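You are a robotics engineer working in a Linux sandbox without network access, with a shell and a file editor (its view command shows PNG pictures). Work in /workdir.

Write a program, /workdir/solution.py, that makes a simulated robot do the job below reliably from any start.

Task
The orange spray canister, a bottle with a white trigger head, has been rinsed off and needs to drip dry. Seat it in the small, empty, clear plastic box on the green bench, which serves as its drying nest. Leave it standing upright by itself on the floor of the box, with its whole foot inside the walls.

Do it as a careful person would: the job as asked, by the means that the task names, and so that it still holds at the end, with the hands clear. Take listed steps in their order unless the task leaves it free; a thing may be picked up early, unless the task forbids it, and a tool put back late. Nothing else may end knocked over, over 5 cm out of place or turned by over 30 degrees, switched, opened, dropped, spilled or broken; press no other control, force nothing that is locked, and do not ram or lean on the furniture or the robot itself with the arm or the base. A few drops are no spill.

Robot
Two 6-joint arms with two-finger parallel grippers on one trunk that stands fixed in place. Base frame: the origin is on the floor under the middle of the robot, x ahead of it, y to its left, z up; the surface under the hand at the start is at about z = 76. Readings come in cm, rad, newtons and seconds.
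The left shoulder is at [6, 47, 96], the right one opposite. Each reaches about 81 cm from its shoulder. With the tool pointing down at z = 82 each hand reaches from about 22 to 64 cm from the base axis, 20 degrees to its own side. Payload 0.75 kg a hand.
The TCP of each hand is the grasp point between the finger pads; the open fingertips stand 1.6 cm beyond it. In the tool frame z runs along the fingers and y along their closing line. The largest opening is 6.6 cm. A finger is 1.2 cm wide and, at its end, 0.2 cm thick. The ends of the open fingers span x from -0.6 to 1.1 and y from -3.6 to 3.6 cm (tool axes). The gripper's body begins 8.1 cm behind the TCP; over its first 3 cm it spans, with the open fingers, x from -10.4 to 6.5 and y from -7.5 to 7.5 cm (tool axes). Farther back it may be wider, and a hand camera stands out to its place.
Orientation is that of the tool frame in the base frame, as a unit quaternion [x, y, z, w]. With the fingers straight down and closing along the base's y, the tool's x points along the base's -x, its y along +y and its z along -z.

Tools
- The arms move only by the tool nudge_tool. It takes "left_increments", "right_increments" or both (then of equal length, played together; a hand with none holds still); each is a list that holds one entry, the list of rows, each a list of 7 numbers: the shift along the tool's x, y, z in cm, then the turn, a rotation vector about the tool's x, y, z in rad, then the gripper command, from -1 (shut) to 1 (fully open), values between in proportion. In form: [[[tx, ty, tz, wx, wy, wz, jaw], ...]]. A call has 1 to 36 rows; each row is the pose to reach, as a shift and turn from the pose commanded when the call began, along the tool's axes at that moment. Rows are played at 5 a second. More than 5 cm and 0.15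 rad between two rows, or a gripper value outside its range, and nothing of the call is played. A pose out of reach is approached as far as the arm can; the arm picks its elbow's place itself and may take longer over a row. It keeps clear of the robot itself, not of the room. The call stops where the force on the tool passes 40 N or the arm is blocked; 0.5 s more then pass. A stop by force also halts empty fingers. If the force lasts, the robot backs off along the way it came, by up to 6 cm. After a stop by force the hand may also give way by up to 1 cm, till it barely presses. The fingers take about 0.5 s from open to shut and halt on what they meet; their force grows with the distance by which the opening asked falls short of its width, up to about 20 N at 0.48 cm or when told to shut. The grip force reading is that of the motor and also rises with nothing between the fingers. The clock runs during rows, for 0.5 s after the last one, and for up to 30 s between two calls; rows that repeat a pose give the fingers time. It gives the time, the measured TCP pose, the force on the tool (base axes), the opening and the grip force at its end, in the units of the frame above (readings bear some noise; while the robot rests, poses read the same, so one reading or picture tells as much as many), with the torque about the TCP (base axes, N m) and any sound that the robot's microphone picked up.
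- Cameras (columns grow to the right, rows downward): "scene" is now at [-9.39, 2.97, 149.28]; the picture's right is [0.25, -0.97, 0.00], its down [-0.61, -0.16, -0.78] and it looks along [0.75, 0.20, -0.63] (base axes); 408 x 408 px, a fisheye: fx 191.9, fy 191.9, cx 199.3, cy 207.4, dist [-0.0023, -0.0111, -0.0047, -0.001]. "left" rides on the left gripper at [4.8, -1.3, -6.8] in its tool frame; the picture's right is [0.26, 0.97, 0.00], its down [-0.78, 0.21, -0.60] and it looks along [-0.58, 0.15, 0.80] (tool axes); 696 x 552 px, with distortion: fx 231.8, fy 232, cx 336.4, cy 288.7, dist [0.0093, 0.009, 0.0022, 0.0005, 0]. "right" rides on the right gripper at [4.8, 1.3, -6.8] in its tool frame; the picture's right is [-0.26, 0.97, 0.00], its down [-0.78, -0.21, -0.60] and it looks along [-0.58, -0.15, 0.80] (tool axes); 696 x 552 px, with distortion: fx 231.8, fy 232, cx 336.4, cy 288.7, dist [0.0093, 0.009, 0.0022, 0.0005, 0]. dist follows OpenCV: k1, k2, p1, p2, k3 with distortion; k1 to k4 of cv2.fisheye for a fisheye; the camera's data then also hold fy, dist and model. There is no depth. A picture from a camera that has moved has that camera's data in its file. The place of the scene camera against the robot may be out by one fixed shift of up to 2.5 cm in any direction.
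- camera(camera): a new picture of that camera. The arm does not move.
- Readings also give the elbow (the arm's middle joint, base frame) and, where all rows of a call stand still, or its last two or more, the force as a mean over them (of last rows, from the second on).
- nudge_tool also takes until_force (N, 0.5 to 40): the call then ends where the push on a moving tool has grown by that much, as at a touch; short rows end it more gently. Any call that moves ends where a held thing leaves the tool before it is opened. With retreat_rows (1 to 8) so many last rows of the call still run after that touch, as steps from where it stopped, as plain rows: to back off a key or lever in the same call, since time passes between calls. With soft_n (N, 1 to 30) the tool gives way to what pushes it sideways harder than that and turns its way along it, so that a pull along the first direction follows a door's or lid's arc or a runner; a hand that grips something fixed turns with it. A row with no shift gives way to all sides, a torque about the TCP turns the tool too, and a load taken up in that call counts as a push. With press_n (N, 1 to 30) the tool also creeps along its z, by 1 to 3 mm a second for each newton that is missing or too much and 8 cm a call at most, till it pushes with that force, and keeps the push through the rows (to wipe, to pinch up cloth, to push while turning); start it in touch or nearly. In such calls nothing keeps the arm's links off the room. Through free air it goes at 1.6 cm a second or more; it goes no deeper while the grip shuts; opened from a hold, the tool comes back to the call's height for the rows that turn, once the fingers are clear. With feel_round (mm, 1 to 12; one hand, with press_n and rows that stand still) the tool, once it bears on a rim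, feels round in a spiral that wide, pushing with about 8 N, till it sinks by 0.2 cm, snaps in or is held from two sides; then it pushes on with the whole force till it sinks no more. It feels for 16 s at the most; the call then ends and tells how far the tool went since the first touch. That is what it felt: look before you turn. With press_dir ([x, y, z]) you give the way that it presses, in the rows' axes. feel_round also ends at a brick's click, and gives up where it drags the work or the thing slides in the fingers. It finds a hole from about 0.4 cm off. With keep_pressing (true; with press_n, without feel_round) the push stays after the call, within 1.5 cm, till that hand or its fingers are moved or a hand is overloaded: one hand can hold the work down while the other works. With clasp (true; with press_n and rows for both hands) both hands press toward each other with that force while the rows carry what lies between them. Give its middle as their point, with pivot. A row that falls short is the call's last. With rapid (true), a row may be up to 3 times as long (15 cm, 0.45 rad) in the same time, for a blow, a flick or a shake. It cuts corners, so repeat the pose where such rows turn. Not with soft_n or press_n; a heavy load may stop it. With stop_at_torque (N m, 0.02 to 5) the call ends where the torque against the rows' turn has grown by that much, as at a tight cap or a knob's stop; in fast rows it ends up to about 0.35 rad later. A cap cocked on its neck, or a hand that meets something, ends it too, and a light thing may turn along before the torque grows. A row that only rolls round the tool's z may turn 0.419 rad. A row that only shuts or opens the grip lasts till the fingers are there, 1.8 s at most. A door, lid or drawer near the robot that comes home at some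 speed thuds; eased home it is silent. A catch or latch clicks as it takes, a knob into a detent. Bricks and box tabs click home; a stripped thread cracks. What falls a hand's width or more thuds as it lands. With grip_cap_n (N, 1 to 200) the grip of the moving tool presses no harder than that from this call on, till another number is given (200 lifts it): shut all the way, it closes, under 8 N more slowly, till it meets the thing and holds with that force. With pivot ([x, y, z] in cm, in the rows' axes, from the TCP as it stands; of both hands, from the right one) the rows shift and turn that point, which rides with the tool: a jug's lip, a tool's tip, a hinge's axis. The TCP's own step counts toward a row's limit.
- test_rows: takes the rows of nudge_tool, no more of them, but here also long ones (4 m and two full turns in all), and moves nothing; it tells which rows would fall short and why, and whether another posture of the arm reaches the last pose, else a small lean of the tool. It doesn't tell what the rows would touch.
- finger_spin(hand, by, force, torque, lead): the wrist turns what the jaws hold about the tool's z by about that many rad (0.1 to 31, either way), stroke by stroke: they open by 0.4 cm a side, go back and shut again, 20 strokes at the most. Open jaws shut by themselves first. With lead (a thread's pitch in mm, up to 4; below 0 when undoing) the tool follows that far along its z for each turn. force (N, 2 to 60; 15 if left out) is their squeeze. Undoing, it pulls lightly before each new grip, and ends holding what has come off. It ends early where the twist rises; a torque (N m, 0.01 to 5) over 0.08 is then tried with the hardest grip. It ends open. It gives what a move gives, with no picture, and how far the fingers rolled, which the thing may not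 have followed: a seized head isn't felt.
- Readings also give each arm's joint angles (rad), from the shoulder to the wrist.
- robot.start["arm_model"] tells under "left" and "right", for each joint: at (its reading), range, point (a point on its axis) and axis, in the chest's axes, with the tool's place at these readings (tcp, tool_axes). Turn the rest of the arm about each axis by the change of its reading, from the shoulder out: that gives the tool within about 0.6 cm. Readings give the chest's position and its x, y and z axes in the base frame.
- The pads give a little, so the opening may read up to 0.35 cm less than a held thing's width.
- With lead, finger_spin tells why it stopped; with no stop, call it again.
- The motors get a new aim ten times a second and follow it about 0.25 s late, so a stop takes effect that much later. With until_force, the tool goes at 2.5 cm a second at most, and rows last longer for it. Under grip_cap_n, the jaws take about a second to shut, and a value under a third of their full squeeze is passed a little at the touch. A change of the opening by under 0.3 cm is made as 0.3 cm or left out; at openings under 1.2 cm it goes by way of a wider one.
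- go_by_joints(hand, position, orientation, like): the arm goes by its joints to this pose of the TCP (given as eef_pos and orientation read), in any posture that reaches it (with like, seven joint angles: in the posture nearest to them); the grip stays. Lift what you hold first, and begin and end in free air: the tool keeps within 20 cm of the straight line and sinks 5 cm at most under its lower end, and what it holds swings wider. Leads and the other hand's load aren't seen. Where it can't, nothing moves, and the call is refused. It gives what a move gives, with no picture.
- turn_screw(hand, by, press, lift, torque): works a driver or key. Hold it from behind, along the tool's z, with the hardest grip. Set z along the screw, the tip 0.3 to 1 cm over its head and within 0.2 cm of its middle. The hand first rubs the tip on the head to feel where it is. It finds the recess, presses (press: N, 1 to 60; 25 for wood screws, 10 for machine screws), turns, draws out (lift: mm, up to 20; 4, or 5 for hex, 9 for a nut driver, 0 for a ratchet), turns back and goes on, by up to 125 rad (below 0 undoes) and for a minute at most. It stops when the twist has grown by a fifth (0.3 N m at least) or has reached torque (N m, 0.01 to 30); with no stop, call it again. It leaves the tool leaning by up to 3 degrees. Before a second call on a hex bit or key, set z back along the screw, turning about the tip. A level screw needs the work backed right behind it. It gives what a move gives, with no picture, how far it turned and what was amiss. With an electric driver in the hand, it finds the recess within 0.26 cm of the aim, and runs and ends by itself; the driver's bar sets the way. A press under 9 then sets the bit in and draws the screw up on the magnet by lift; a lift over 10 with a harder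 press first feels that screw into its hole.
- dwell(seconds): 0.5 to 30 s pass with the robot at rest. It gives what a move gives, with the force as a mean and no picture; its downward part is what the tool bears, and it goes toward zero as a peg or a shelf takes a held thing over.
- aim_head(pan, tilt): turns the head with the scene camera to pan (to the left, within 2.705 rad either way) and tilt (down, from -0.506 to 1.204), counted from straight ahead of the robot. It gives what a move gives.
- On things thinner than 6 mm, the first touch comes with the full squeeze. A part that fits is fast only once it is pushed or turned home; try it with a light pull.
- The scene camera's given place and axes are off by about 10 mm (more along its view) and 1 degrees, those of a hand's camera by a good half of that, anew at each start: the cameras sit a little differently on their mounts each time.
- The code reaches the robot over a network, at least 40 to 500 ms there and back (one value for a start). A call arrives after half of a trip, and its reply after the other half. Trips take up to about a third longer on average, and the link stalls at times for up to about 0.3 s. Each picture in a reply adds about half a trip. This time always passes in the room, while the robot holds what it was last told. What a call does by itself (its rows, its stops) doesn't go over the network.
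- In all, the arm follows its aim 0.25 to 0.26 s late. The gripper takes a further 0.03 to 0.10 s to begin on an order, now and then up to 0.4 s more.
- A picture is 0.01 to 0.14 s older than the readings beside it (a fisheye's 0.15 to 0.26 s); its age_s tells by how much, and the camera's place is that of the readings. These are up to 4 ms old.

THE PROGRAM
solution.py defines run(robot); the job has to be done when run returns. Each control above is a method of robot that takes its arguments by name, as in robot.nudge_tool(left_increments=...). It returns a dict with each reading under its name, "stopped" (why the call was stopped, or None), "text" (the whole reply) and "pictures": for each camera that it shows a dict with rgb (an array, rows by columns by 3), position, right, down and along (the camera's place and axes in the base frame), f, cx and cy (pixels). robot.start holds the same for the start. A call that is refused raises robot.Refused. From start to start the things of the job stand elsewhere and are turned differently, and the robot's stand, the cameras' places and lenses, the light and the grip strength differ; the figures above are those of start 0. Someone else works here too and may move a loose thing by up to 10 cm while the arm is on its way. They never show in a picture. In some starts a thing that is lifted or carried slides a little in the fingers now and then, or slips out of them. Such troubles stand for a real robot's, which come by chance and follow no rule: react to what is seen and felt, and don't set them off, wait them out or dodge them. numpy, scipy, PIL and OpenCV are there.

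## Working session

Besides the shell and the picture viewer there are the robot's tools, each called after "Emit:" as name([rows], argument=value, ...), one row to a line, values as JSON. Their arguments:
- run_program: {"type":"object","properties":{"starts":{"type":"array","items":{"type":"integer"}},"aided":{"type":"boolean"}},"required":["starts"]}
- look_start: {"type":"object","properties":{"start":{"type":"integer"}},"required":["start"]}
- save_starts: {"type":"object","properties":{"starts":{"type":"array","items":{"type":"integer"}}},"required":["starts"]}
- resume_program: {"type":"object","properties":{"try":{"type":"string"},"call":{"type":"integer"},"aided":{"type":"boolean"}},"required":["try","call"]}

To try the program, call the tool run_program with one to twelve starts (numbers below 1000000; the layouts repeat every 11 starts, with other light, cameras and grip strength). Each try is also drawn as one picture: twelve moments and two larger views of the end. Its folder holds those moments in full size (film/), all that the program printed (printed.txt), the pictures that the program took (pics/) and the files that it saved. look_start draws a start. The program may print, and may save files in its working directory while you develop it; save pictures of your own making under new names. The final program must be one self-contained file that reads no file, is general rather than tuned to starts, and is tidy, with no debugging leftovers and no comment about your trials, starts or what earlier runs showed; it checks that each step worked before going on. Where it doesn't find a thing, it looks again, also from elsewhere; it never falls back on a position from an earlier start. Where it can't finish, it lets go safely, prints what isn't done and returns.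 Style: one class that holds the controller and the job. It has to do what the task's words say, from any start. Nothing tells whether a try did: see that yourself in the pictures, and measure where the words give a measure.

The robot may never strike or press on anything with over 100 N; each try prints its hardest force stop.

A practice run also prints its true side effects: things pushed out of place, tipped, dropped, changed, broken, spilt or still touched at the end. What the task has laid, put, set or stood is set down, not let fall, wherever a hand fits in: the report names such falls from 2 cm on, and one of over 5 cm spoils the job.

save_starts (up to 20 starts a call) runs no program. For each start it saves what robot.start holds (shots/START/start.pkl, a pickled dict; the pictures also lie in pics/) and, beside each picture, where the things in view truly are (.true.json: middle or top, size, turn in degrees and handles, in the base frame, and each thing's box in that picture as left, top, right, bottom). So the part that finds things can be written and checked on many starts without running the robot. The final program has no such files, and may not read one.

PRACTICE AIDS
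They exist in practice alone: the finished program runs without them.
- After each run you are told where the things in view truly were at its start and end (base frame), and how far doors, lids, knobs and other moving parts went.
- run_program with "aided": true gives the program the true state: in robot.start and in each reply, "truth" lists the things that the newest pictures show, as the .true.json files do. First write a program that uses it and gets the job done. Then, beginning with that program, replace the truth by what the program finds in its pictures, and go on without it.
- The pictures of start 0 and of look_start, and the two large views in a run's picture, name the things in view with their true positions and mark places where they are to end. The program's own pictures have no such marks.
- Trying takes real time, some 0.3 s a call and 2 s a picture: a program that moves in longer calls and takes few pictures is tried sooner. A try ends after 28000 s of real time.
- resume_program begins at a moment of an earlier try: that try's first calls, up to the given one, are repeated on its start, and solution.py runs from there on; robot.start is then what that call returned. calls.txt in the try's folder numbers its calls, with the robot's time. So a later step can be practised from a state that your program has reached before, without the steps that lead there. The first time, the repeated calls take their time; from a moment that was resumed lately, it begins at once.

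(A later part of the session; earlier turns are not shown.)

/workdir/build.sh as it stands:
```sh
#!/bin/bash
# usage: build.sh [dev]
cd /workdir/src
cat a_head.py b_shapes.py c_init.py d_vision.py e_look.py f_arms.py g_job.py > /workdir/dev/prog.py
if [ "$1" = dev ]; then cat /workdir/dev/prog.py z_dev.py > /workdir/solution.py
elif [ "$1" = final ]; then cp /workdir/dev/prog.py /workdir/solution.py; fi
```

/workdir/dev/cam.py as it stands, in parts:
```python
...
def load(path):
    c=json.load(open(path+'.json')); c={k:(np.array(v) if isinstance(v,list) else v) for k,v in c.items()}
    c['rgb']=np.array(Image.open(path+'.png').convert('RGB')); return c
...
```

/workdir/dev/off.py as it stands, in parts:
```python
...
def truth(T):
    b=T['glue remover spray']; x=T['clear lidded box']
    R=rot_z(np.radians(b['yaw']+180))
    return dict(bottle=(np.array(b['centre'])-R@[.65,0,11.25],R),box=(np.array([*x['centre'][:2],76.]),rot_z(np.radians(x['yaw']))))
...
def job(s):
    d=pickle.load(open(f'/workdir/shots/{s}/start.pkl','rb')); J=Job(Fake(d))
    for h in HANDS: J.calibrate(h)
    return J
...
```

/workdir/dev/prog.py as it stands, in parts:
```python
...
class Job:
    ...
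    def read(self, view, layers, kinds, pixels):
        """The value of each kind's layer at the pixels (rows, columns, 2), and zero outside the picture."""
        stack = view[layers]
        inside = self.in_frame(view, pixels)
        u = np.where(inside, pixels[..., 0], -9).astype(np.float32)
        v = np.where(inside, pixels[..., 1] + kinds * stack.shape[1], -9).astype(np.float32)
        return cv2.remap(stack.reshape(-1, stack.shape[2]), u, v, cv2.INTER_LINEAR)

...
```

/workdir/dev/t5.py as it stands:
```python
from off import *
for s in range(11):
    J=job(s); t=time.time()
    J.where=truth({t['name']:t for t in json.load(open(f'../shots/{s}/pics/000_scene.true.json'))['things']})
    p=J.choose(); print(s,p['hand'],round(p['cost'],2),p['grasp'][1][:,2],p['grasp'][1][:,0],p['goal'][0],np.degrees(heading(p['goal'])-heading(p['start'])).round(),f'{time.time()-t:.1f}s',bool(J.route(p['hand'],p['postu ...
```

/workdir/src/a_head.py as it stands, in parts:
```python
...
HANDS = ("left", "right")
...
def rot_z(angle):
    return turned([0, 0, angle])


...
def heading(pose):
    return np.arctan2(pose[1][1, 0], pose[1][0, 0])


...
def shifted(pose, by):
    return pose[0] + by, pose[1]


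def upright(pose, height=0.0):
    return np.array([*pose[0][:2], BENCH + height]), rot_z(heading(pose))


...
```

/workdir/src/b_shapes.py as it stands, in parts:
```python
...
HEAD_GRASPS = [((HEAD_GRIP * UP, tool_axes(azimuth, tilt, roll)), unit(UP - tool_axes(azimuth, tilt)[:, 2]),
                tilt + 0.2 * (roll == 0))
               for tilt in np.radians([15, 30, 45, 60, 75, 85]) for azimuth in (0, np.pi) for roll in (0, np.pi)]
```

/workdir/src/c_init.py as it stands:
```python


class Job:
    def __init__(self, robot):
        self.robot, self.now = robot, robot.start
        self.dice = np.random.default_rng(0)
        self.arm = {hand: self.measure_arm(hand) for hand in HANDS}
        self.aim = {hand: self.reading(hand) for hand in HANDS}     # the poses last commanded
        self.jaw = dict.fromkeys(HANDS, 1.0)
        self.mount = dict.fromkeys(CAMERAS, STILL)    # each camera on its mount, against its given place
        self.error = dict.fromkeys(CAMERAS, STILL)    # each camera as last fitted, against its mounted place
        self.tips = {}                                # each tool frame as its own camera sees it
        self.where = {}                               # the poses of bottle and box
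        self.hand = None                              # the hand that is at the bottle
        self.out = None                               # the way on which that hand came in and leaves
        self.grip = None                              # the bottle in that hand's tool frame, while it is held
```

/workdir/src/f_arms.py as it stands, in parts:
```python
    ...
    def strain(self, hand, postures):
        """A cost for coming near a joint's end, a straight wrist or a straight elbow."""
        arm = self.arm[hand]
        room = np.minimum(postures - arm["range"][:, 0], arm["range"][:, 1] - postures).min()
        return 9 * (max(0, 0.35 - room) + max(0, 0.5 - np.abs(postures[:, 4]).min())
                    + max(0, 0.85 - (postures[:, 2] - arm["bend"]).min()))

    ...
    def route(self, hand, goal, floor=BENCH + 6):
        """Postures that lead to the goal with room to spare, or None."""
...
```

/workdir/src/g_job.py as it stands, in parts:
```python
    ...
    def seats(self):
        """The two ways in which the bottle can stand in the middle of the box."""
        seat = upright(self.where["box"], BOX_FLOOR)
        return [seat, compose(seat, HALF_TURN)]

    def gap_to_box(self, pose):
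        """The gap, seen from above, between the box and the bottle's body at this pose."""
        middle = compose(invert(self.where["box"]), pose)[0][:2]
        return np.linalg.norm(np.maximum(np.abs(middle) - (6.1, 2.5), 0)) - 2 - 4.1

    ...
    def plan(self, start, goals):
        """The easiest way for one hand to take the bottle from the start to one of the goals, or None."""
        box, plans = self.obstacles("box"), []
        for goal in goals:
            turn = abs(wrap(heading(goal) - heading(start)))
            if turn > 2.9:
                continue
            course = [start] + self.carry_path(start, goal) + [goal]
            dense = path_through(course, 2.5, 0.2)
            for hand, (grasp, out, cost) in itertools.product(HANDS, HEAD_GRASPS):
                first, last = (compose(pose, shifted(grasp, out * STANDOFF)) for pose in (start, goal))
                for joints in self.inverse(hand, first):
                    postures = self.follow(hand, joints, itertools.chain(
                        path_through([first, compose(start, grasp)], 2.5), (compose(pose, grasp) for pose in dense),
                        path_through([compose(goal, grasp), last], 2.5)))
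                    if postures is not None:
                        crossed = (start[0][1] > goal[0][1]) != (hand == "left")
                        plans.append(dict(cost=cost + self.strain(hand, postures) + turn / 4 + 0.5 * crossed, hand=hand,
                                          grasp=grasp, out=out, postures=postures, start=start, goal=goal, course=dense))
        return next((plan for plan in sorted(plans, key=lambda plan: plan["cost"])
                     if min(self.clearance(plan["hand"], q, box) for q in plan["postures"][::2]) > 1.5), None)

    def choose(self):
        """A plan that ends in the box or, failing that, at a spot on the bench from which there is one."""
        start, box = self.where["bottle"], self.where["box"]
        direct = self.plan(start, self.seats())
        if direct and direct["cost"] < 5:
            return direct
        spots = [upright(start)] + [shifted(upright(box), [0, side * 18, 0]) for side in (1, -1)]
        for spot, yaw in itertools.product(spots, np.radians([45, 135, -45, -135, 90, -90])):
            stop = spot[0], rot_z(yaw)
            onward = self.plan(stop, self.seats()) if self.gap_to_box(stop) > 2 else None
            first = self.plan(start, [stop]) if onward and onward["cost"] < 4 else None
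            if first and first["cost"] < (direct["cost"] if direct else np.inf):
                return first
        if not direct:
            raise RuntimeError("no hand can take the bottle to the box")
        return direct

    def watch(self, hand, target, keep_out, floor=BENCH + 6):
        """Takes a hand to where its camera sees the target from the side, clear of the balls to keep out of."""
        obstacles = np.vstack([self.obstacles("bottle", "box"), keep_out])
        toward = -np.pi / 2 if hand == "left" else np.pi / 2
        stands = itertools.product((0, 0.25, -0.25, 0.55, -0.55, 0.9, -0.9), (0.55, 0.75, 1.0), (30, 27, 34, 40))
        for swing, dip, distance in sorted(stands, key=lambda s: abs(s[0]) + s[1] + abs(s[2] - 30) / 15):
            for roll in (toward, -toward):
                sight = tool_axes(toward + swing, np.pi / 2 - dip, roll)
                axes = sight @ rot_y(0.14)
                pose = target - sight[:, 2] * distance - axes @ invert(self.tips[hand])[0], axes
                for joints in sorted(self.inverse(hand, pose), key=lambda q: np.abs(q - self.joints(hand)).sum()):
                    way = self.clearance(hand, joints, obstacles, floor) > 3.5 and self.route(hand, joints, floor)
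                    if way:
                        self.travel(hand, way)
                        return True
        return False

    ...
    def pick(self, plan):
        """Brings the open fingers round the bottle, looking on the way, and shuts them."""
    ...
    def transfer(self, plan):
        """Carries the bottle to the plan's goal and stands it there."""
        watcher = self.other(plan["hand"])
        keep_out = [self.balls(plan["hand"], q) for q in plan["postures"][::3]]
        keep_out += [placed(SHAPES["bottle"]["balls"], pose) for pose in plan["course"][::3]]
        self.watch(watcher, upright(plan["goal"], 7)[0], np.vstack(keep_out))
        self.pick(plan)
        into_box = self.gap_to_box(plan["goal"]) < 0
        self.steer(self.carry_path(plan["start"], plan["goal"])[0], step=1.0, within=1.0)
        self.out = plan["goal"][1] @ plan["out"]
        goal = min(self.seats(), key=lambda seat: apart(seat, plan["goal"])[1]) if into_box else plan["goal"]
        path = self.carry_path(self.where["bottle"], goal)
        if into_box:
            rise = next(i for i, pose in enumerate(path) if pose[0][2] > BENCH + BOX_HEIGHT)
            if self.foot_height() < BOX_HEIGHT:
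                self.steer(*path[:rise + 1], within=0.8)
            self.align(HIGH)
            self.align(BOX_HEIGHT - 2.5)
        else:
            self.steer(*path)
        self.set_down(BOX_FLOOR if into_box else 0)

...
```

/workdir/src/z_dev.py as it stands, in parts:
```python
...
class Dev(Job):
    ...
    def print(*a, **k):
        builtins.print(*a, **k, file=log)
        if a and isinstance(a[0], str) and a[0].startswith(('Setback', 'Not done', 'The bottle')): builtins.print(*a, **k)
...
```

```bash
cd /workdir; cat runs/005_start8/log.txt | cut -c1-230; cat runs/005_start2/log.txt | cut -c1-230
```

```text
L0 #6 9.1s bot/l:0.82(125) bot/r:0.67(34) bot/s:0.80(99) box/r:0.71(105) box/s:0.81(88)
     bottle [30.4  33.45 75.89] h-135 l1.6 box [32.54  0.62 75.99] h89 l0.3 rel [32.76  2.95 -0.07] h137 l1.8 
     TRUE [29.5, 31.9, 87.2] yaw 48.0 tilt 0 foot 76.0 box [33.0, 0.0, 79.0] -90.0 0 | est [29.83 32.69 87.12] 75.8
PLAN left cost 0.71 grasp [ 0.   0.  20.4] [ 0.5   0.   -0.87] x [0.87 0.   0.5 ] goal [32.54  0.62 76.4 ] h-91 l0.0 0.1s
   #7 r J t=13.8 [ 35.77 -18.97  92.23] F[13.  4. -6.] w=6.6 g=0.0  
   #8 l J t=15.0 [ 31.73  34.58 105.51] F[-13.   1.  -8.] w=6.6 g=0.1  
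L1 #11 1.9s bot/l:0.89(118) bot/r:0.72(107) bot/s:0.79(97) box/l:0.81(44) box/r:0.79(104) box/s:0.83(90)
     bottle [30.09 32.59 75.98] h-133 l0.1 box [32.7   0.21 75.97] h90 l0.3 rel [32.36  2.88 -0.06] h138 l0.2 
     TRUE [29.5, 31.9, 87.2] yaw 48.0 tilt 0 foot 76.0 box [33.0, 0.0, 79.0] -90.0 0 | est [29.66 32.1  87.23] 76.0
   #12 l 5 t=18.8 [ 31.01  33.38 100.7 ] F[3. 1. 7.] w=6.6 g=0.0  
   #13 l 1 t=19.6 [30.76 33.13 99.98] F[3. 1. 7.] w=6.6 g=0.0  
L2 #16 0.5s bot/l:0.90(154) bot/r:0.72(105) bot/s:0.80(98) box/l:0.82(46) box/r:0.80(106) box/s:0.84(91)
     bottle [30.11 32.58 75.95] h-133 l0.1 box [32.71  0.2  75.97] h90 l0.4 rel [32.36  2.87 -0.11] h138 l0.3 tcp [-1.01  0.06 24.29] z [ 0.5   0.   -0.87]
     TRUE [29.5, 31.9, 87.2] yaw 48.0 tilt 0 foot 76.0 box [33.0, 0.0, 79.0] -90.0 0 | est [29.68 32.08 87.2 ] 75.9
   #17 l 3 t=21.5 [29.91 32.38 96.17] F[3. 0. 7.] w=6.6 g=0.0  
L3 #20 0.8s bot/l:0.73(121) bot/r:0.77(108) bot/s:0.80(97) box/l:0.69(24) box/r:0.82(108) box/s:0.84(92)
     bottle [30.04 32.79 75.91] h-133 l0.9 box [32.66  0.14 75.97] h89 l0.2 rel [32.62  3.02 -0.08] h137 l0.7 tcp [ 0.2  -0.06 20.46] z [ 0.5   0.02 -0.87]
     TRUE [29.5, 31.9, 87.2] yaw 48.0 tilt 0 foot 76.0 box [33.0, 0.0, 79.0] -90.0 0 | est [29.75 32.24 87.16] 75.9
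   #21 l 7 t=24.7 [29.8  32.25 96.  ] F[ 1. -0.  7.] w=2.37 g=32.8  
   #22 l 4 t=26.1 [29.63 33.06 97.71] F[ -0.  -1. -15.] w=2.37 g=33.2  
   #23 l 2 t=27.1 [29.81 33.13 98.9 ] F[ -1.  -1. -15.] w=2.37 g=32.8  
L4 #26 0.8s bot/l:0.63(114) bot/r:0.76(114) bot/s:0.79(100) box/l:0.82(45) box/r:0.83(110) box/s:0.84(92)
     bottle [30.41 33.57 78.73] h-135 l0.5 box [32.67  0.12 75.97] h89 l0.3 rel [33.42  2.67  2.73] h136 l0.7 tcp [ 0.36  0.07 20.24] z [ 0.5   0.01 -0.86]
     TRUE [29.6, 32.7, 90.2] yaw 46.0 tilt 1 foot 78.8 box [33.0, 0.0, 79.0] -90.0 0 | est [29.86 33.11 89.98] 78.7
   #27 l 23 t=30.8 [ 30.47  26.47 100.29] F[ 2. -1.  1.] w=0.0 g=23.2 stopped in row 9 (left hand): the held thing left the tool; the commanded pose is now the measured one 
Setback: the left hand was stopped: stopped in row 9 (left hand): the held thing left the tool; the commanded pose is now the measured one
   #28 l 7 t=33.0 [ 30.47  26.47 100.3 ] F[-1.  0. -2.] w=6.6 g=0.1  
   #29 l 8 t=35.1 [ 30.68  29.41 111.29] F[-2. -1. -9.] w=6.6 g=0.0  
L5 #32 1.6s bot/l:0.87(98) bot/r:0.72(109) bot/s:0.77(88) box/l:0.92(128) box/r:0.82(108) box/s:0.85(92)
     bottle [30.03 30.58 75.98] h-129 l0.4 box [32.68  0.26 75.97] h90 l0.3 rel [30.31  2.76 -0.03] h141 l0.4 
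     TRUE [29.6, 29.8, 87.2] yaw 52.0 tilt 0 foot 76.0 box [33.0, 0.0, 79.0] -90.0 0 | est [29.62 30.01 87.23] 76.0
PLAN left cost 0.69 grasp [ 0.   0.  20.4] [ 0.5   0.   -0.87] x [0.87 0.   0.5 ] goal [32.68  0.26 76.4 ] h-90 l0.0 0.1s
   #33 r J t=38.0 [ 35.97 -19.4   92.35] F[11.  5. -5.] w=6.6 g=0.0  
   #34 l J t=38.9 [ 31.61  32.3  106.2 ] F[ 4. -2.  6.] w=6.6 g=0.1  
L6 #37 1.3s bot/l:0.87(116) bot/r:0.71(110) bot/s:0.77(87) box/l:0.86(63) box/r:0.78(104) box/s:0.84(91)
     bottle [30.05 30.67 75.98] h-129 l0.7 box [32.65  0.34 75.97] h90 l0.2 rel [30.32  2.78  0.  ] h142 l0.7 
     TRUE [29.6, 29.8, 87.2] yaw 52.0 tilt 0 foot 76.0 box [33.0, 0.0, 79.0] -90.0 0 | est [29.63 30.04 87.23] 75.9
   #38 l 5 t=42.0 [30.82 31.44 99.86] F[4. 1. 7.] w=6.6 g=0.1  
L7 #41 0.4s bot/l:0.86(147) bot/r:0.73(111) bot/s:0.77(87) box/l:0.82(46) box/r:0.80(107) box/s:0.82(89)
     bottle [30.23 30.6  75.94] h-129 l0.4 box [32.78  0.18 75.97] h90 l0.4 rel [30.41  2.72 -0.11] h142 l0.7 tcp [-1.3  -0.08 24.18] z [ 0.5  -0.   -0.87]
     TRUE [29.6, 29.8, 87.2] yaw 52.0 tilt 0 foot 76.0 box [33.0, 0.0, 79.0] -90.0 0 | est [29.78 30.02 87.19] 75.9
   #42 l 3 t=43.8 [30.14 30.52 96.15] F[ 4. -0.  6.] w=6.6 g=0.0  
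L8 #45 0.8s bot/l:0.74(121) bot/r:0.79(115) bot/s:0.77(87) box/l:0.67(26) box/r:0.80(107) box/s:0.83(91)
     bottle [30.13 30.79 75.92] h-130 l0.9 box [32.73  0.13 75.97] h89 l0.3 rel [30.63  2.9  -0.07] h141 l0.7 tcp [-0.06 -0.06 20.44] z [ 0.48  0.02 -0.87]
     TRUE [29.6, 29.8, 87.2] yaw 52.0 tilt 0 foot 76.0 box [33.0, 0.0, 79.0] -90.0 0 | est [29.84 30.18 87.17] 75.9
   #46 l 7 t=47.3 [30.04 30.42 95.96] F[ 1. -1.  6.] w=2.37 g=33.2  
   #47 l 4 t=48.6 [29.31 30.56 97.62] F[  2.  -1. -14.] w=2.37 g=33.0  
   #48 l 2 t=49.6 [29.72 30.4  98.93] F[ -1.  -1. -16.] w=2.37 g=33.5  
L9 #51 0.8s bot/l:0.58(108) bot/r:0.79(125) bot/s:0.78(90) box/l:0.84(53) box/r:0.81(108) box/s:0.83(90)
     bottle [30.05 30.66 78.83] h-129 l0.1 box [32.65  0.13 75.97] h89 l0.3 rel [30.49  3.    2.92] h141 l0.4 tcp [ 0.06  0.07 20.24] z [ 0.49  0.01 -0.87]
     TRUE [29.4, 29.8, 90.2] yaw 52.0 tilt 1 foot 78.9 box [33.0, 0.0, 79.0] -90.0 0 | est [29.62 30.15 90.08] 78.8
   #52 l 19 t=55.1 [ 31.24  16.86 103.94] F[ -5.   4. -14.] w=2.37 g=32.7  
L10 #55 1.1s bot/l:0.61(106) bot/r:0.78(152) bot/s:0.62(86) box/l:0.70(87) box/r:0.83(109) box/s:0.84(92)
     bottle [31.54 17.63 83.32] h-112 l1.7 box [32.7   0.28 75.97] h89 l0.3 rel [17.32  1.38  7.39] h159 l2.0 tcp [ 0.18  0.05 20.78] z [ 0.49  0.01 -0.87]
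     TRUE [31.2, 16.4, 94.7] yaw 69.0 tilt 2 foot 83.3 box [33.0, 0.0, 79.0] -90.0 0 | est [31.16 16.72 94.55] 83.2
   #56 l 12 t=59.5 [ 32.53   0.62 105.06] F[-11.  18. -13.] w=2.34 g=33.2  
   #57 l 1 t=60.2 [ 32.59  -0.03 104.59] F[-14.  17. -12.] w=2.37 g=33.2  
L11 #60 1.2s bot/l:0.70(116) bot/r:0.77(189) bot/s:0.47(71) box/r:0.80(88) box/s:0.74(66)
     bottle [32.66 -0.11 83.32] h-90 l1.4 box [32.69  0.11 75.97] h90 l0.1 rel [-0.21  0.04  7.35] h-180 l1.5 tcp [ 0.21 -0.   21.39] z [ 0.48  0.01 -0.88]
     TRUE [32.8, -0.9, 94.7] yaw 91.0 tilt 1 foot 83.3 box [33.0, 0.0, 79.0] -90.0 0 | est [32.48 -0.57 94.58] 83.2
   #61 l 5 t=63.3 [ 33.22  -0.3  101.5 ] F[ 2. -4.  3.] w=2.37 g=33.1  
   #62 l 1 t=64.1 [ 33.13  -0.12 100.64] F[-4.  8. -5.] w=2.37 g=32.4  
L12 #65 1.1s bot/l:0.66(114) bot/r:0.75(197) bot/s:0.52(77) box/r:0.79(87) box/s:0.72(58)
     bottle [32.9   0.45 79.32] h-91 l0.7 box [32.83  0.17 75.97] h89 l0.0 rel [ 0.28 -0.07  3.35] h-180 l0.7 tcp [ 0.21  0.04 21.43] z [ 0.48  0.01 -0.88]
     TRUE [33.2, -0.7, 90.7] yaw 91.0 tilt 0 foot 79.4 box [33.0, 0.0, 79.0] -90.0 0 | est [32.91 -0.34 90.56] 79.3
   #66 l 6 t=67.2 [33.2  -0.41 97.53] F[ 5. -6.  7.] w=2.37 g=32.9  
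L13 #69 1.9s bot/l:0.65(113) bot/r:0.65(140) bot/s:0.48(69) box/r:0.76(81) box/s:0.72(58)
     bottle [32.8  -0.04 76.21] h-91 l0.8 box [32.73  0.11 75.98] h89 l0.1 rel [-0.15 -0.07  0.23] h180 l0.6 tcp [ 0.21  0.   21.37] z [ 0.48  0.03 -0.88]
     TRUE [33.2, -1.0, 87.6] yaw 91.0 tilt 0 foot 76.4 box [33.0, 0.0, 79.0] -90.0 0 | est [32.93 -0.74 87.46] 76.2
   #70 l 7 t=72.1 [33.14 -0.51 97.48] F[ 3. -3.  2.] w=6.6 g=0.0  
   #71 l 8 t=74.3 [ 33.18   2.22 107.38] F[-2.  2. -9.] w=6.6 g=0.1  
L14 #74 2.4s bot/l:0.74(92) bot/r:0.58(122) bot/s:0.55(83) box/l:0.78(85) box/r:0.77(82) box/s:0.75(61)
     bottle [32.78  0.04 76.21] h-90 l0.4 box [32.61  0.2  75.98] h89 l0.1 rel [-0.16 -0.18  0.24] h-180 l0.3 
     TRUE [33.2, -1.0, 87.6] yaw 91.0 tilt 0 foot 76.4 box [33.0, 0.0, 79.0] -90.0 0 | est [32.85 -0.65 87.46] 76.2
The bottle stands upright in the box.
L0 #6 8.2s bot/r:0.67(30) bot/s:0.76(98) box/r:0.65(93) box/s:0.71(77)
     bottle [25.65 20.86 75.68] h38 l1.1 box [32.88  0.28 76.03] h90 l0.2 rel [20.52  7.37 -0.37] h-52 l1.2 
     TRUE [26.0, 20.9, 87.2] yaw -142.0 tilt 0 foot 76.0 box [33.0, 0.0, 79.0] -90.0 0 | est [25.97 21.18 86.94] 75.6
PLAN left cost 0.75 grasp [ 0.   0.  20.4] [-0.5   0.   -0.87] x [-0.87 -0.    0.5 ] goal [32.88  0.28 76.4 ] h90 l0.0 0.1s
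   #7 r J t=14.3 [ 36.51 -19.52  92.77] F[14.  4. -6.] w=6.59 g=0.0  
   #8 l J t=16.1 [ 27.73  22.23 104.76] F[13. -8.  2.] w=6.59 g=0.1  
L1 #11 1.6s bot/l:0.87(117) bot/r:0.64(117) bot/s:0.76(98) box/l:0.88(136) box/r:0.80(102) box/s:0.72(79)
     bottle [26.22 20.67 75.87] h38 l0.4 box [33.57  0.26 76.  ] h89 l0.1 rel [20.32  7.59 -0.09] h-51 l0.5 
     TRUE [26.0, 20.9, 87.2] yaw -142.0 tilt 0 foot 76.0 box [33.0, 0.0, 79.0] -90.0 0 | est [26.65 21.09 87.12] 75.8
   #12 l 5 t=20.6 [ 25.99  21.59 101.11] F[2. 1. 6.] w=6.59 g=0.0  
   #13 l 1 t=21.5 [26.32 21.32 99.94] F[ 2. -1.  6.] w=6.59 g=0.0  
L2 #16 0.7s bot/l:0.87(148) bot/r:0.65(119) bot/s:0.76(98) box/l:0.82(134) box/r:0.80(102) box/s:0.74(81)
     bottle [26.22 20.65 75.87] h38 l0.5 box [33.59  0.23 76.  ] h89 l0.1 rel [20.34  7.58 -0.13] h-51 l0.6 tcp [ 0.88 -0.02 24.19] z [-0.5  -0.   -0.87]
     TRUE [26.0, 20.9, 87.2] yaw -142.0 tilt 0 foot 76.0 box [33.0, 0.0, 79.0] -90.0 0 | est [26.63 21.08 87.12] 75.8
   #17 l 3 t=24.9 [25.84 20.99 96.11] F[2. 0. 7.] w=6.59 g=0.1  
   #18 l 1 t=25.9 [25.65 20.82 95.98] F[3. 1. 6.] w=6.59 g=0.0  
L3 #21 0.8s bot/l:0.85(168) bot/r:0.66(112) bot/s:0.77(99) box/l:0.87(106) box/r:0.79(100) box/s:0.74(81)
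     bottle [26.22 20.72 75.92] h38 l0.4 box [33.56  0.32 76.  ] h89 l0.2 rel [20.31  7.61 -0.02] h-51 l0.5 tcp [ 0.02  0.02 20.21] z [-0.5   0.   -0.87]
     TRUE [26.0, 20.9, 87.2] yaw -142.0 tilt 0 foot 76.0 box [33.0, 0.0, 79.0] -90.0 0 | est [26.65 21.11 87.17] 75.9
   #22 l 7 t=30.2 [25.61 20.69 95.91] F[ 3. -1.  6.] w=2.38 g=31.7  
   #23 l 4 t=31.8 [25.06 21.   97.33] F[  1.   1. -16.] w=2.38 g=32.1  
   #24 l 2 t=32.9 [25.26 20.74 99.09] F[  2.  -1. -16.] w=2.38 g=32.0  
L4 #27 0.7s bot/l:0.66(121) bot/r:0.72(123) bot/s:0.75(99) box/l:0.89(136) box/r:0.81(106) box/s:0.72(78)
     bottle [25.72 20.82 79.1 ] h38 l0.4 box [33.62  0.2  75.99] h89 l0.1 rel [20.49  8.22  3.16] h-51 l0.5 tcp [-0.03 -0.01 20.07] z [-0.5  -0.   -0.87]
     TRUE [25.5, 20.9, 90.6] yaw -141.0 tilt 1 foot 79.3 box [33.0, 0.0, 79.0] -90.0 0 | est [26.25 21.14 90.35] 79.1
   #28 l 11 t=37.8 [ 27.35  15.73 103.79] F[ -0.   1. -14.] w=2.38 g=32.2  
L5 #31 1.2s bot/l:0.63(115) bot/r:0.75(144) bot/s:0.65(83) box/l:0.82(126) box/r:0.79(103) box/s:0.72(78)
     bottle [27.77 15.61 83.88] h51 l0.2 box [33.63  0.25 75.98] h89 l0.2 rel [15.24  6.1   7.95] h-38 l0.2 tcp [-0.03 -0.02 20.07] z [-0.5  -0.01 -0.86]
     TRUE [27.5, 15.9, 95.4] yaw -129.0 tilt 0 foot 84.1 box [33.0, 0.0, 79.0] -90.0 0 | est [28.16 16.14 95.13] 83.9
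   #32 l 12 t=43.5 [ 33.12   0.59 104.42] F[-11.  17. -10.] w=2.38 g=31.7  
   #33 l 1 t=44.5 [ 32.99  -0.07 104.08] F[-10.  12.  -7.] w=2.38 g=32.0  
L6 #36 1.3s bot/l:0.65(107) bot/r:0.70(167) bot/s:0.40(64) box/r:0.80(83) box/s:0.69(60)
     bottle [33.11 -0.81 83.36] h90 l1.9 box [33.72  0.42 75.98] h89 l0.1 rel [-1.24  0.6   7.38] h0 l2.0 tcp [-0.16  0.06 21.16] z [-0.48  0.01 -0.88]
     TRUE [32.5, -0.1, 94.6] yaw -90.0 tilt 2 foot 83.2 box [33.0, 0.0, 79.0] -90.0 0 | est [33.07  0.21 94.58] 83.2
   #37 l 1 t=48.0 [ 33.8    0.25 104.78] F[-15.  17. -14.] w=2.38 g=31.8  
L7 #40 1.3s bot/l:0.64(106) bot/r:0.72(159) bot/s:0.41(65) box/r:0.81(88) box/s:0.70(61)
     bottle [33.61 -0.1  84.03] h89 l1.1 box [33.58  0.38 75.99] h89 l0.2 rel [-0.47 -0.01  8.05] h-0 l1.1 tcp [-0.19  0.03 21.17] z [-0.48  0.   -0.88]
     TRUE [33.2, 0.5, 95.4] yaw -91.0 tilt 1 foot 84.0 box [33.0, 0.0, 79.0] -90.0 0 | est [33.72  0.73 95.27] 84.0
   #41 l 6 t=52.5 [ 33.93   0.52 100.97] F[ 2. -1.  3.] w=2.38 g=32.5  
   #42 l 1 t=53.5 [ 33.69   0.35 100.35] F[ 2. -0.  2.] w=2.38 g=32.0  
L8 #45 1.7s bot/l:0.62(103) bot/r:0.66(175) bot/s:0.45(66) box/r:0.81(88) box/s:0.74(64)
     bottle [33.95  0.52 79.58] h89 l0.8 box [33.81  0.44 75.98] h89 l0.0 rel [ 0.08 -0.13  3.6 ] h0 l0.8 tcp [-0.18  0.02 21.19] z [-0.48  0.01 -0.88]
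     TRUE [33.1, 0.8, 90.9] yaw -91.0 tilt 0 foot 79.7 box [33.0, 0.0, 79.0] -90.0 0 | est [33.87  1.05 90.84] 79.5
   #46 l 7 t=58.6 [33.5   0.35 97.01] F[ 5. -5.  9.] w=2.38 g=31.7  
L9 #49 1.5s bot/l:0.42(72) bot/r:0.67(131) bot/s:0.49(68) box/r:0.81(87) box/s:0.74(61)
     bottle [33.36  0.36 76.32] h90 l0.5 box [33.43  0.36 76.  ] h89 l0.2 rel [-0.    0.07  0.32] h1 l0.3 tcp [-0.08  0.11 20.94] z [-0.48  0.02 -0.88]
     TRUE [33.0, 0.8, 87.7] yaw -91.0 tilt 1 foot 76.4 box [33.0, 0.0, 79.0] -90.0 0 | est [33.46  1.   87.57] 76.3
   #50 l 7 t=64.8 [33.43  0.26 97.  ] F[-4.  4. -3.] w=6.57 g=0.1  
   #51 l 8 t=67.3 [ 33.61   2.82 106.51] F[-1. -1. -8.] w=6.57 g=0.1  
L10 #54 2.1s bot/l:0.70(97) bot/r:0.54(104) bot/s:0.56(83) box/l:0.73(59) box/r:0.81(88) box/s:0.73(60)
     bottle [33.62  0.06 76.38] h89 l0.5 box [33.61  0.08 75.98] h89 l0.0 rel [-0.02 -0.02  0.4 ] h-0 l0.5 
     TRUE [32.9, 0.8, 87.6] yaw -91.0 tilt 0 foot 76.4 box [33.0, 0.0, 79.0] -90.0 0 | est [33.55  0.75 87.63] 76.4
The bottle stands upright in the box.
```

```bash
cd /workdir/src && python3 - <<'E'
s=open('g_job.py').read()
s=s.replace('''            for hand, (grasp, out, cost) in itertools.product(HANDS, HEAD_GRASPS):
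''','''            for hand, (number, (grasp, out, cost)) in itertools.product(HANDS, enumerate(HEAD_GRASPS)):
''')
s=s.replace('''                        plans.append(dict(cost=cost + self.strain(hand, postures) + turn / 4 + 0.5 * crossed, hand=hand,
                                          grasp=grasp, out=out, postures=postures, start=start, goal=goal, course=dense))
''','''                        extra = self.strain(hand, postures) + turn / 4 + crossed + self.failed.count((hand, number))
                        plans.append(dict(cost=cost + extra, hand=hand, number=number, grasp=grasp, out=out,
                                          postures=postures, start=start, goal=goal, course=dense))
''')
old=s[s.index('        start, box = self.where["bottle"], self.where["box"]'):s.index('    def watch(')]
s=s.replace(old,'''        start = self.where["bottle"]
        direct = self.plan(start, self.seats())
        options = [(direct["cost"], direct)] if direct else []
        if not direct or direct["cost"] > 2.5:
            spots = [upright(start)] + [shifted(upright(self.where["box"]), [0, y, 0]) for y in (19, -19)]
            for spot, yaw in itertools.product(spots, np.arange(8) * np.pi / 4):
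                stop = spot[0], rot_z(yaw)
                first = self.gap_to_box(stop) > 2 and self.plan(start, [stop])
                onward = first and self.plan(stop, self.seats())
                if onward:
                    options.append((first["cost"] + onward["cost"] + 0.5, first))
        if not options:
            raise RuntimeError("no hand can take the bottle to the box")
        return min(options, key=lambda option: option[0])[1]

''')
s=s.replace('''        self.pick(plan)
        into_box''','''        self.failed.append((plan["hand"], plan["number"]))
        self.pick(plan)
        self.failed.pop()
        into_box''')
open('g_job.py','w').write(s)
s=open('c_init.py').read()
s=s.rstrip()+'\n        self.failed = []                              # the grasps that didn\'t come off\n\n'
open('c_init.py','w').write(s)
E
../build.sh dev; cd ../dev; python3 t5.py; cat > t6.py <<'E'
from off import *
s=3
J=job(s)
J.where=truth({t['name']:t for t in json.load(open(f'../shots/{s}/pics/000_scene.true.json'))['things']})
for k in range(6):
    p=J.plan(J.where['bottle'],J.seats()); print(s,p['hand'],round(p['cost'],2),p['grasp'][1][:,2],p['grasp'][1][:,0],p['goal'][0],np.degrees(heading(p['goal'])-heading(p['start'])).round(),bool(J.route(p['hand'],p['postures'][0])),J.strain(p['hand'],p['postures']))
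    print(p['postures'][[0,5,-6,-1]])
    J.failed+=[(p['hand'],p['number'])]*20
E
python3 t6.py
```

```text
0 left 0.9 [ 0.71  0.   -0.71] [0.71 0.   0.71] [33.  -5.  76.4] -26.0 0.1s True
1 left 1.92 [ 1.    0.   -0.09] [-0.09  0.   -1.  ] [ 38.  -10.   76.4] -54.0 0.1s True
2 left 0.75 [-0.5   0.   -0.87] [-0.87 -0.    0.5 ] [33.   0.  76.4] 52.0 0.1s True
3 left 0.64 [-0.5   0.   -0.87] [-0.87 -0.    0.5 ] [43.  4. 76.] 26.0 2.7s True
4 left 0.94 [ 0.5   0.   -0.87] [-0.87  0.   -0.5 ] [33.   0.  76.4] -50.0 0.1s True
5 left 0.55 [ 0.5   0.   -0.87] [0.87 0.   0.5 ] [33.   0.  76.4] -5.0 0.1s True
6 left 0.79 [-0.71  0.   -0.71] [-0.71 -0.    0.71] [33.  -5.  76.4] 0.0 0.1s True
7 left 1.28 [-0.71  0.   -0.71] [ 0.71 -0.   -0.71] [33.  -5.  76.4] -67.0 0.1s True
8 left 0.71 [ 0.5   0.   -0.87] [0.87 0.   0.5 ] [33.   0.  76.4] 42.0 0.1s True
9 left 1.4 [-0.71  0.   -0.71] [ 0.71 -0.   -0.71] [33.  -5.  76.4] 264.0 0.1s True
10 left 0.96 [ 0.5   0.   -0.87] [-0.87  0.   -0.5 ] [33.   0.  76.4] -55.0 0.0s True
3 right 3.5 [ 1.    0.   -0.09] [-0.09  0.   -1.  ] [ 43.  -15.   76.4] 26.0 False 0.7014297530128522
[[ 1.16  0.41  1.72  0.11 -0.47 -0.09]
 [ 1.16  0.7   1.41  0.09 -0.46 -0.08]
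 [ 0.32  0.4   1.93 -1.41 -1.28  0.8 ]
 [ 0.14  0.25  1.95 -1.56 -1.4   0.94]]
3 left 3.65 [-1.    0.   -0.09] [-0.09 -0.    1.  ] [ 43.  -15.   76.4] 26.0 True 2.057553969509827
[[0.17 0.35 1.81 1.33 1.76 0.95]
 [0.33 0.44 1.91 1.42 1.6  0.79]
 [0.85 0.92 0.96 1.78 0.74 1.21]
 [0.76 0.65 1.27 1.78 0.83 1.17]]
3 left 3.85 [-1.    0.   -0.09] [ 0.09 -0.   -1.  ] [ 43.  -15.   76.4] 26.0 True 2.057553969509827
[[ 0.17  0.35  1.81  1.33  1.76 -2.2 ]
 [ 0.33  0.44  1.91  1.42  1.6  -2.36]
 [ 0.85  0.92  0.96  1.78  0.74 -1.93]
 [ 0.76  0.65  1.27  1.78  0.83 -1.97]]
3 left 4.33 [-0.97  0.   -0.26] [-0.26 -0.    0.97] [ 43.  -15.   76.4] 26.0 True 2.908600446896386
[[0.2  0.27 1.77 1.22 1.67 1.04]
 [0.35 0.36 1.9  1.3  1.49 0.88]
 [0.86 0.9  0.88 1.41 0.7  1.56]
 [0.78 0.64 1.15 1.42 0.77 1.52]]
3 left 4.53 [-0.97  0.   -0.26] [ 0.26 -0.   -0.97] [ 43.  -15.   76.4] 26.0 True 2.908600446896386
[[ 0.2   0.27  1.77  1.22  1.67 -2.1 ]
 [ 0.35  0.36  1.9   1.3   1.49 -2.26]
 [ 0.86  0.9   0.88  1.41  0.7  -1.58]
 [ 0.78  0.64  1.15  1.42  0.77 -1.62]]
3 right 4.55 [ 0.71  0.   -0.71] [-0.71  0.   -0.71] [ 43.  -15.   76.4] 26.0 True 2.453058255635011
[[ 1.16  0.59  0.91 -0.04  0.86  0.05]
 [ 1.15  0.78  0.82 -0.04  0.75  0.05]
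 [ 0.45  0.25  1.69  0.86  1.   -1.53]
 [ 0.36  0.14  1.59  0.79  1.2  -1.42]]
```

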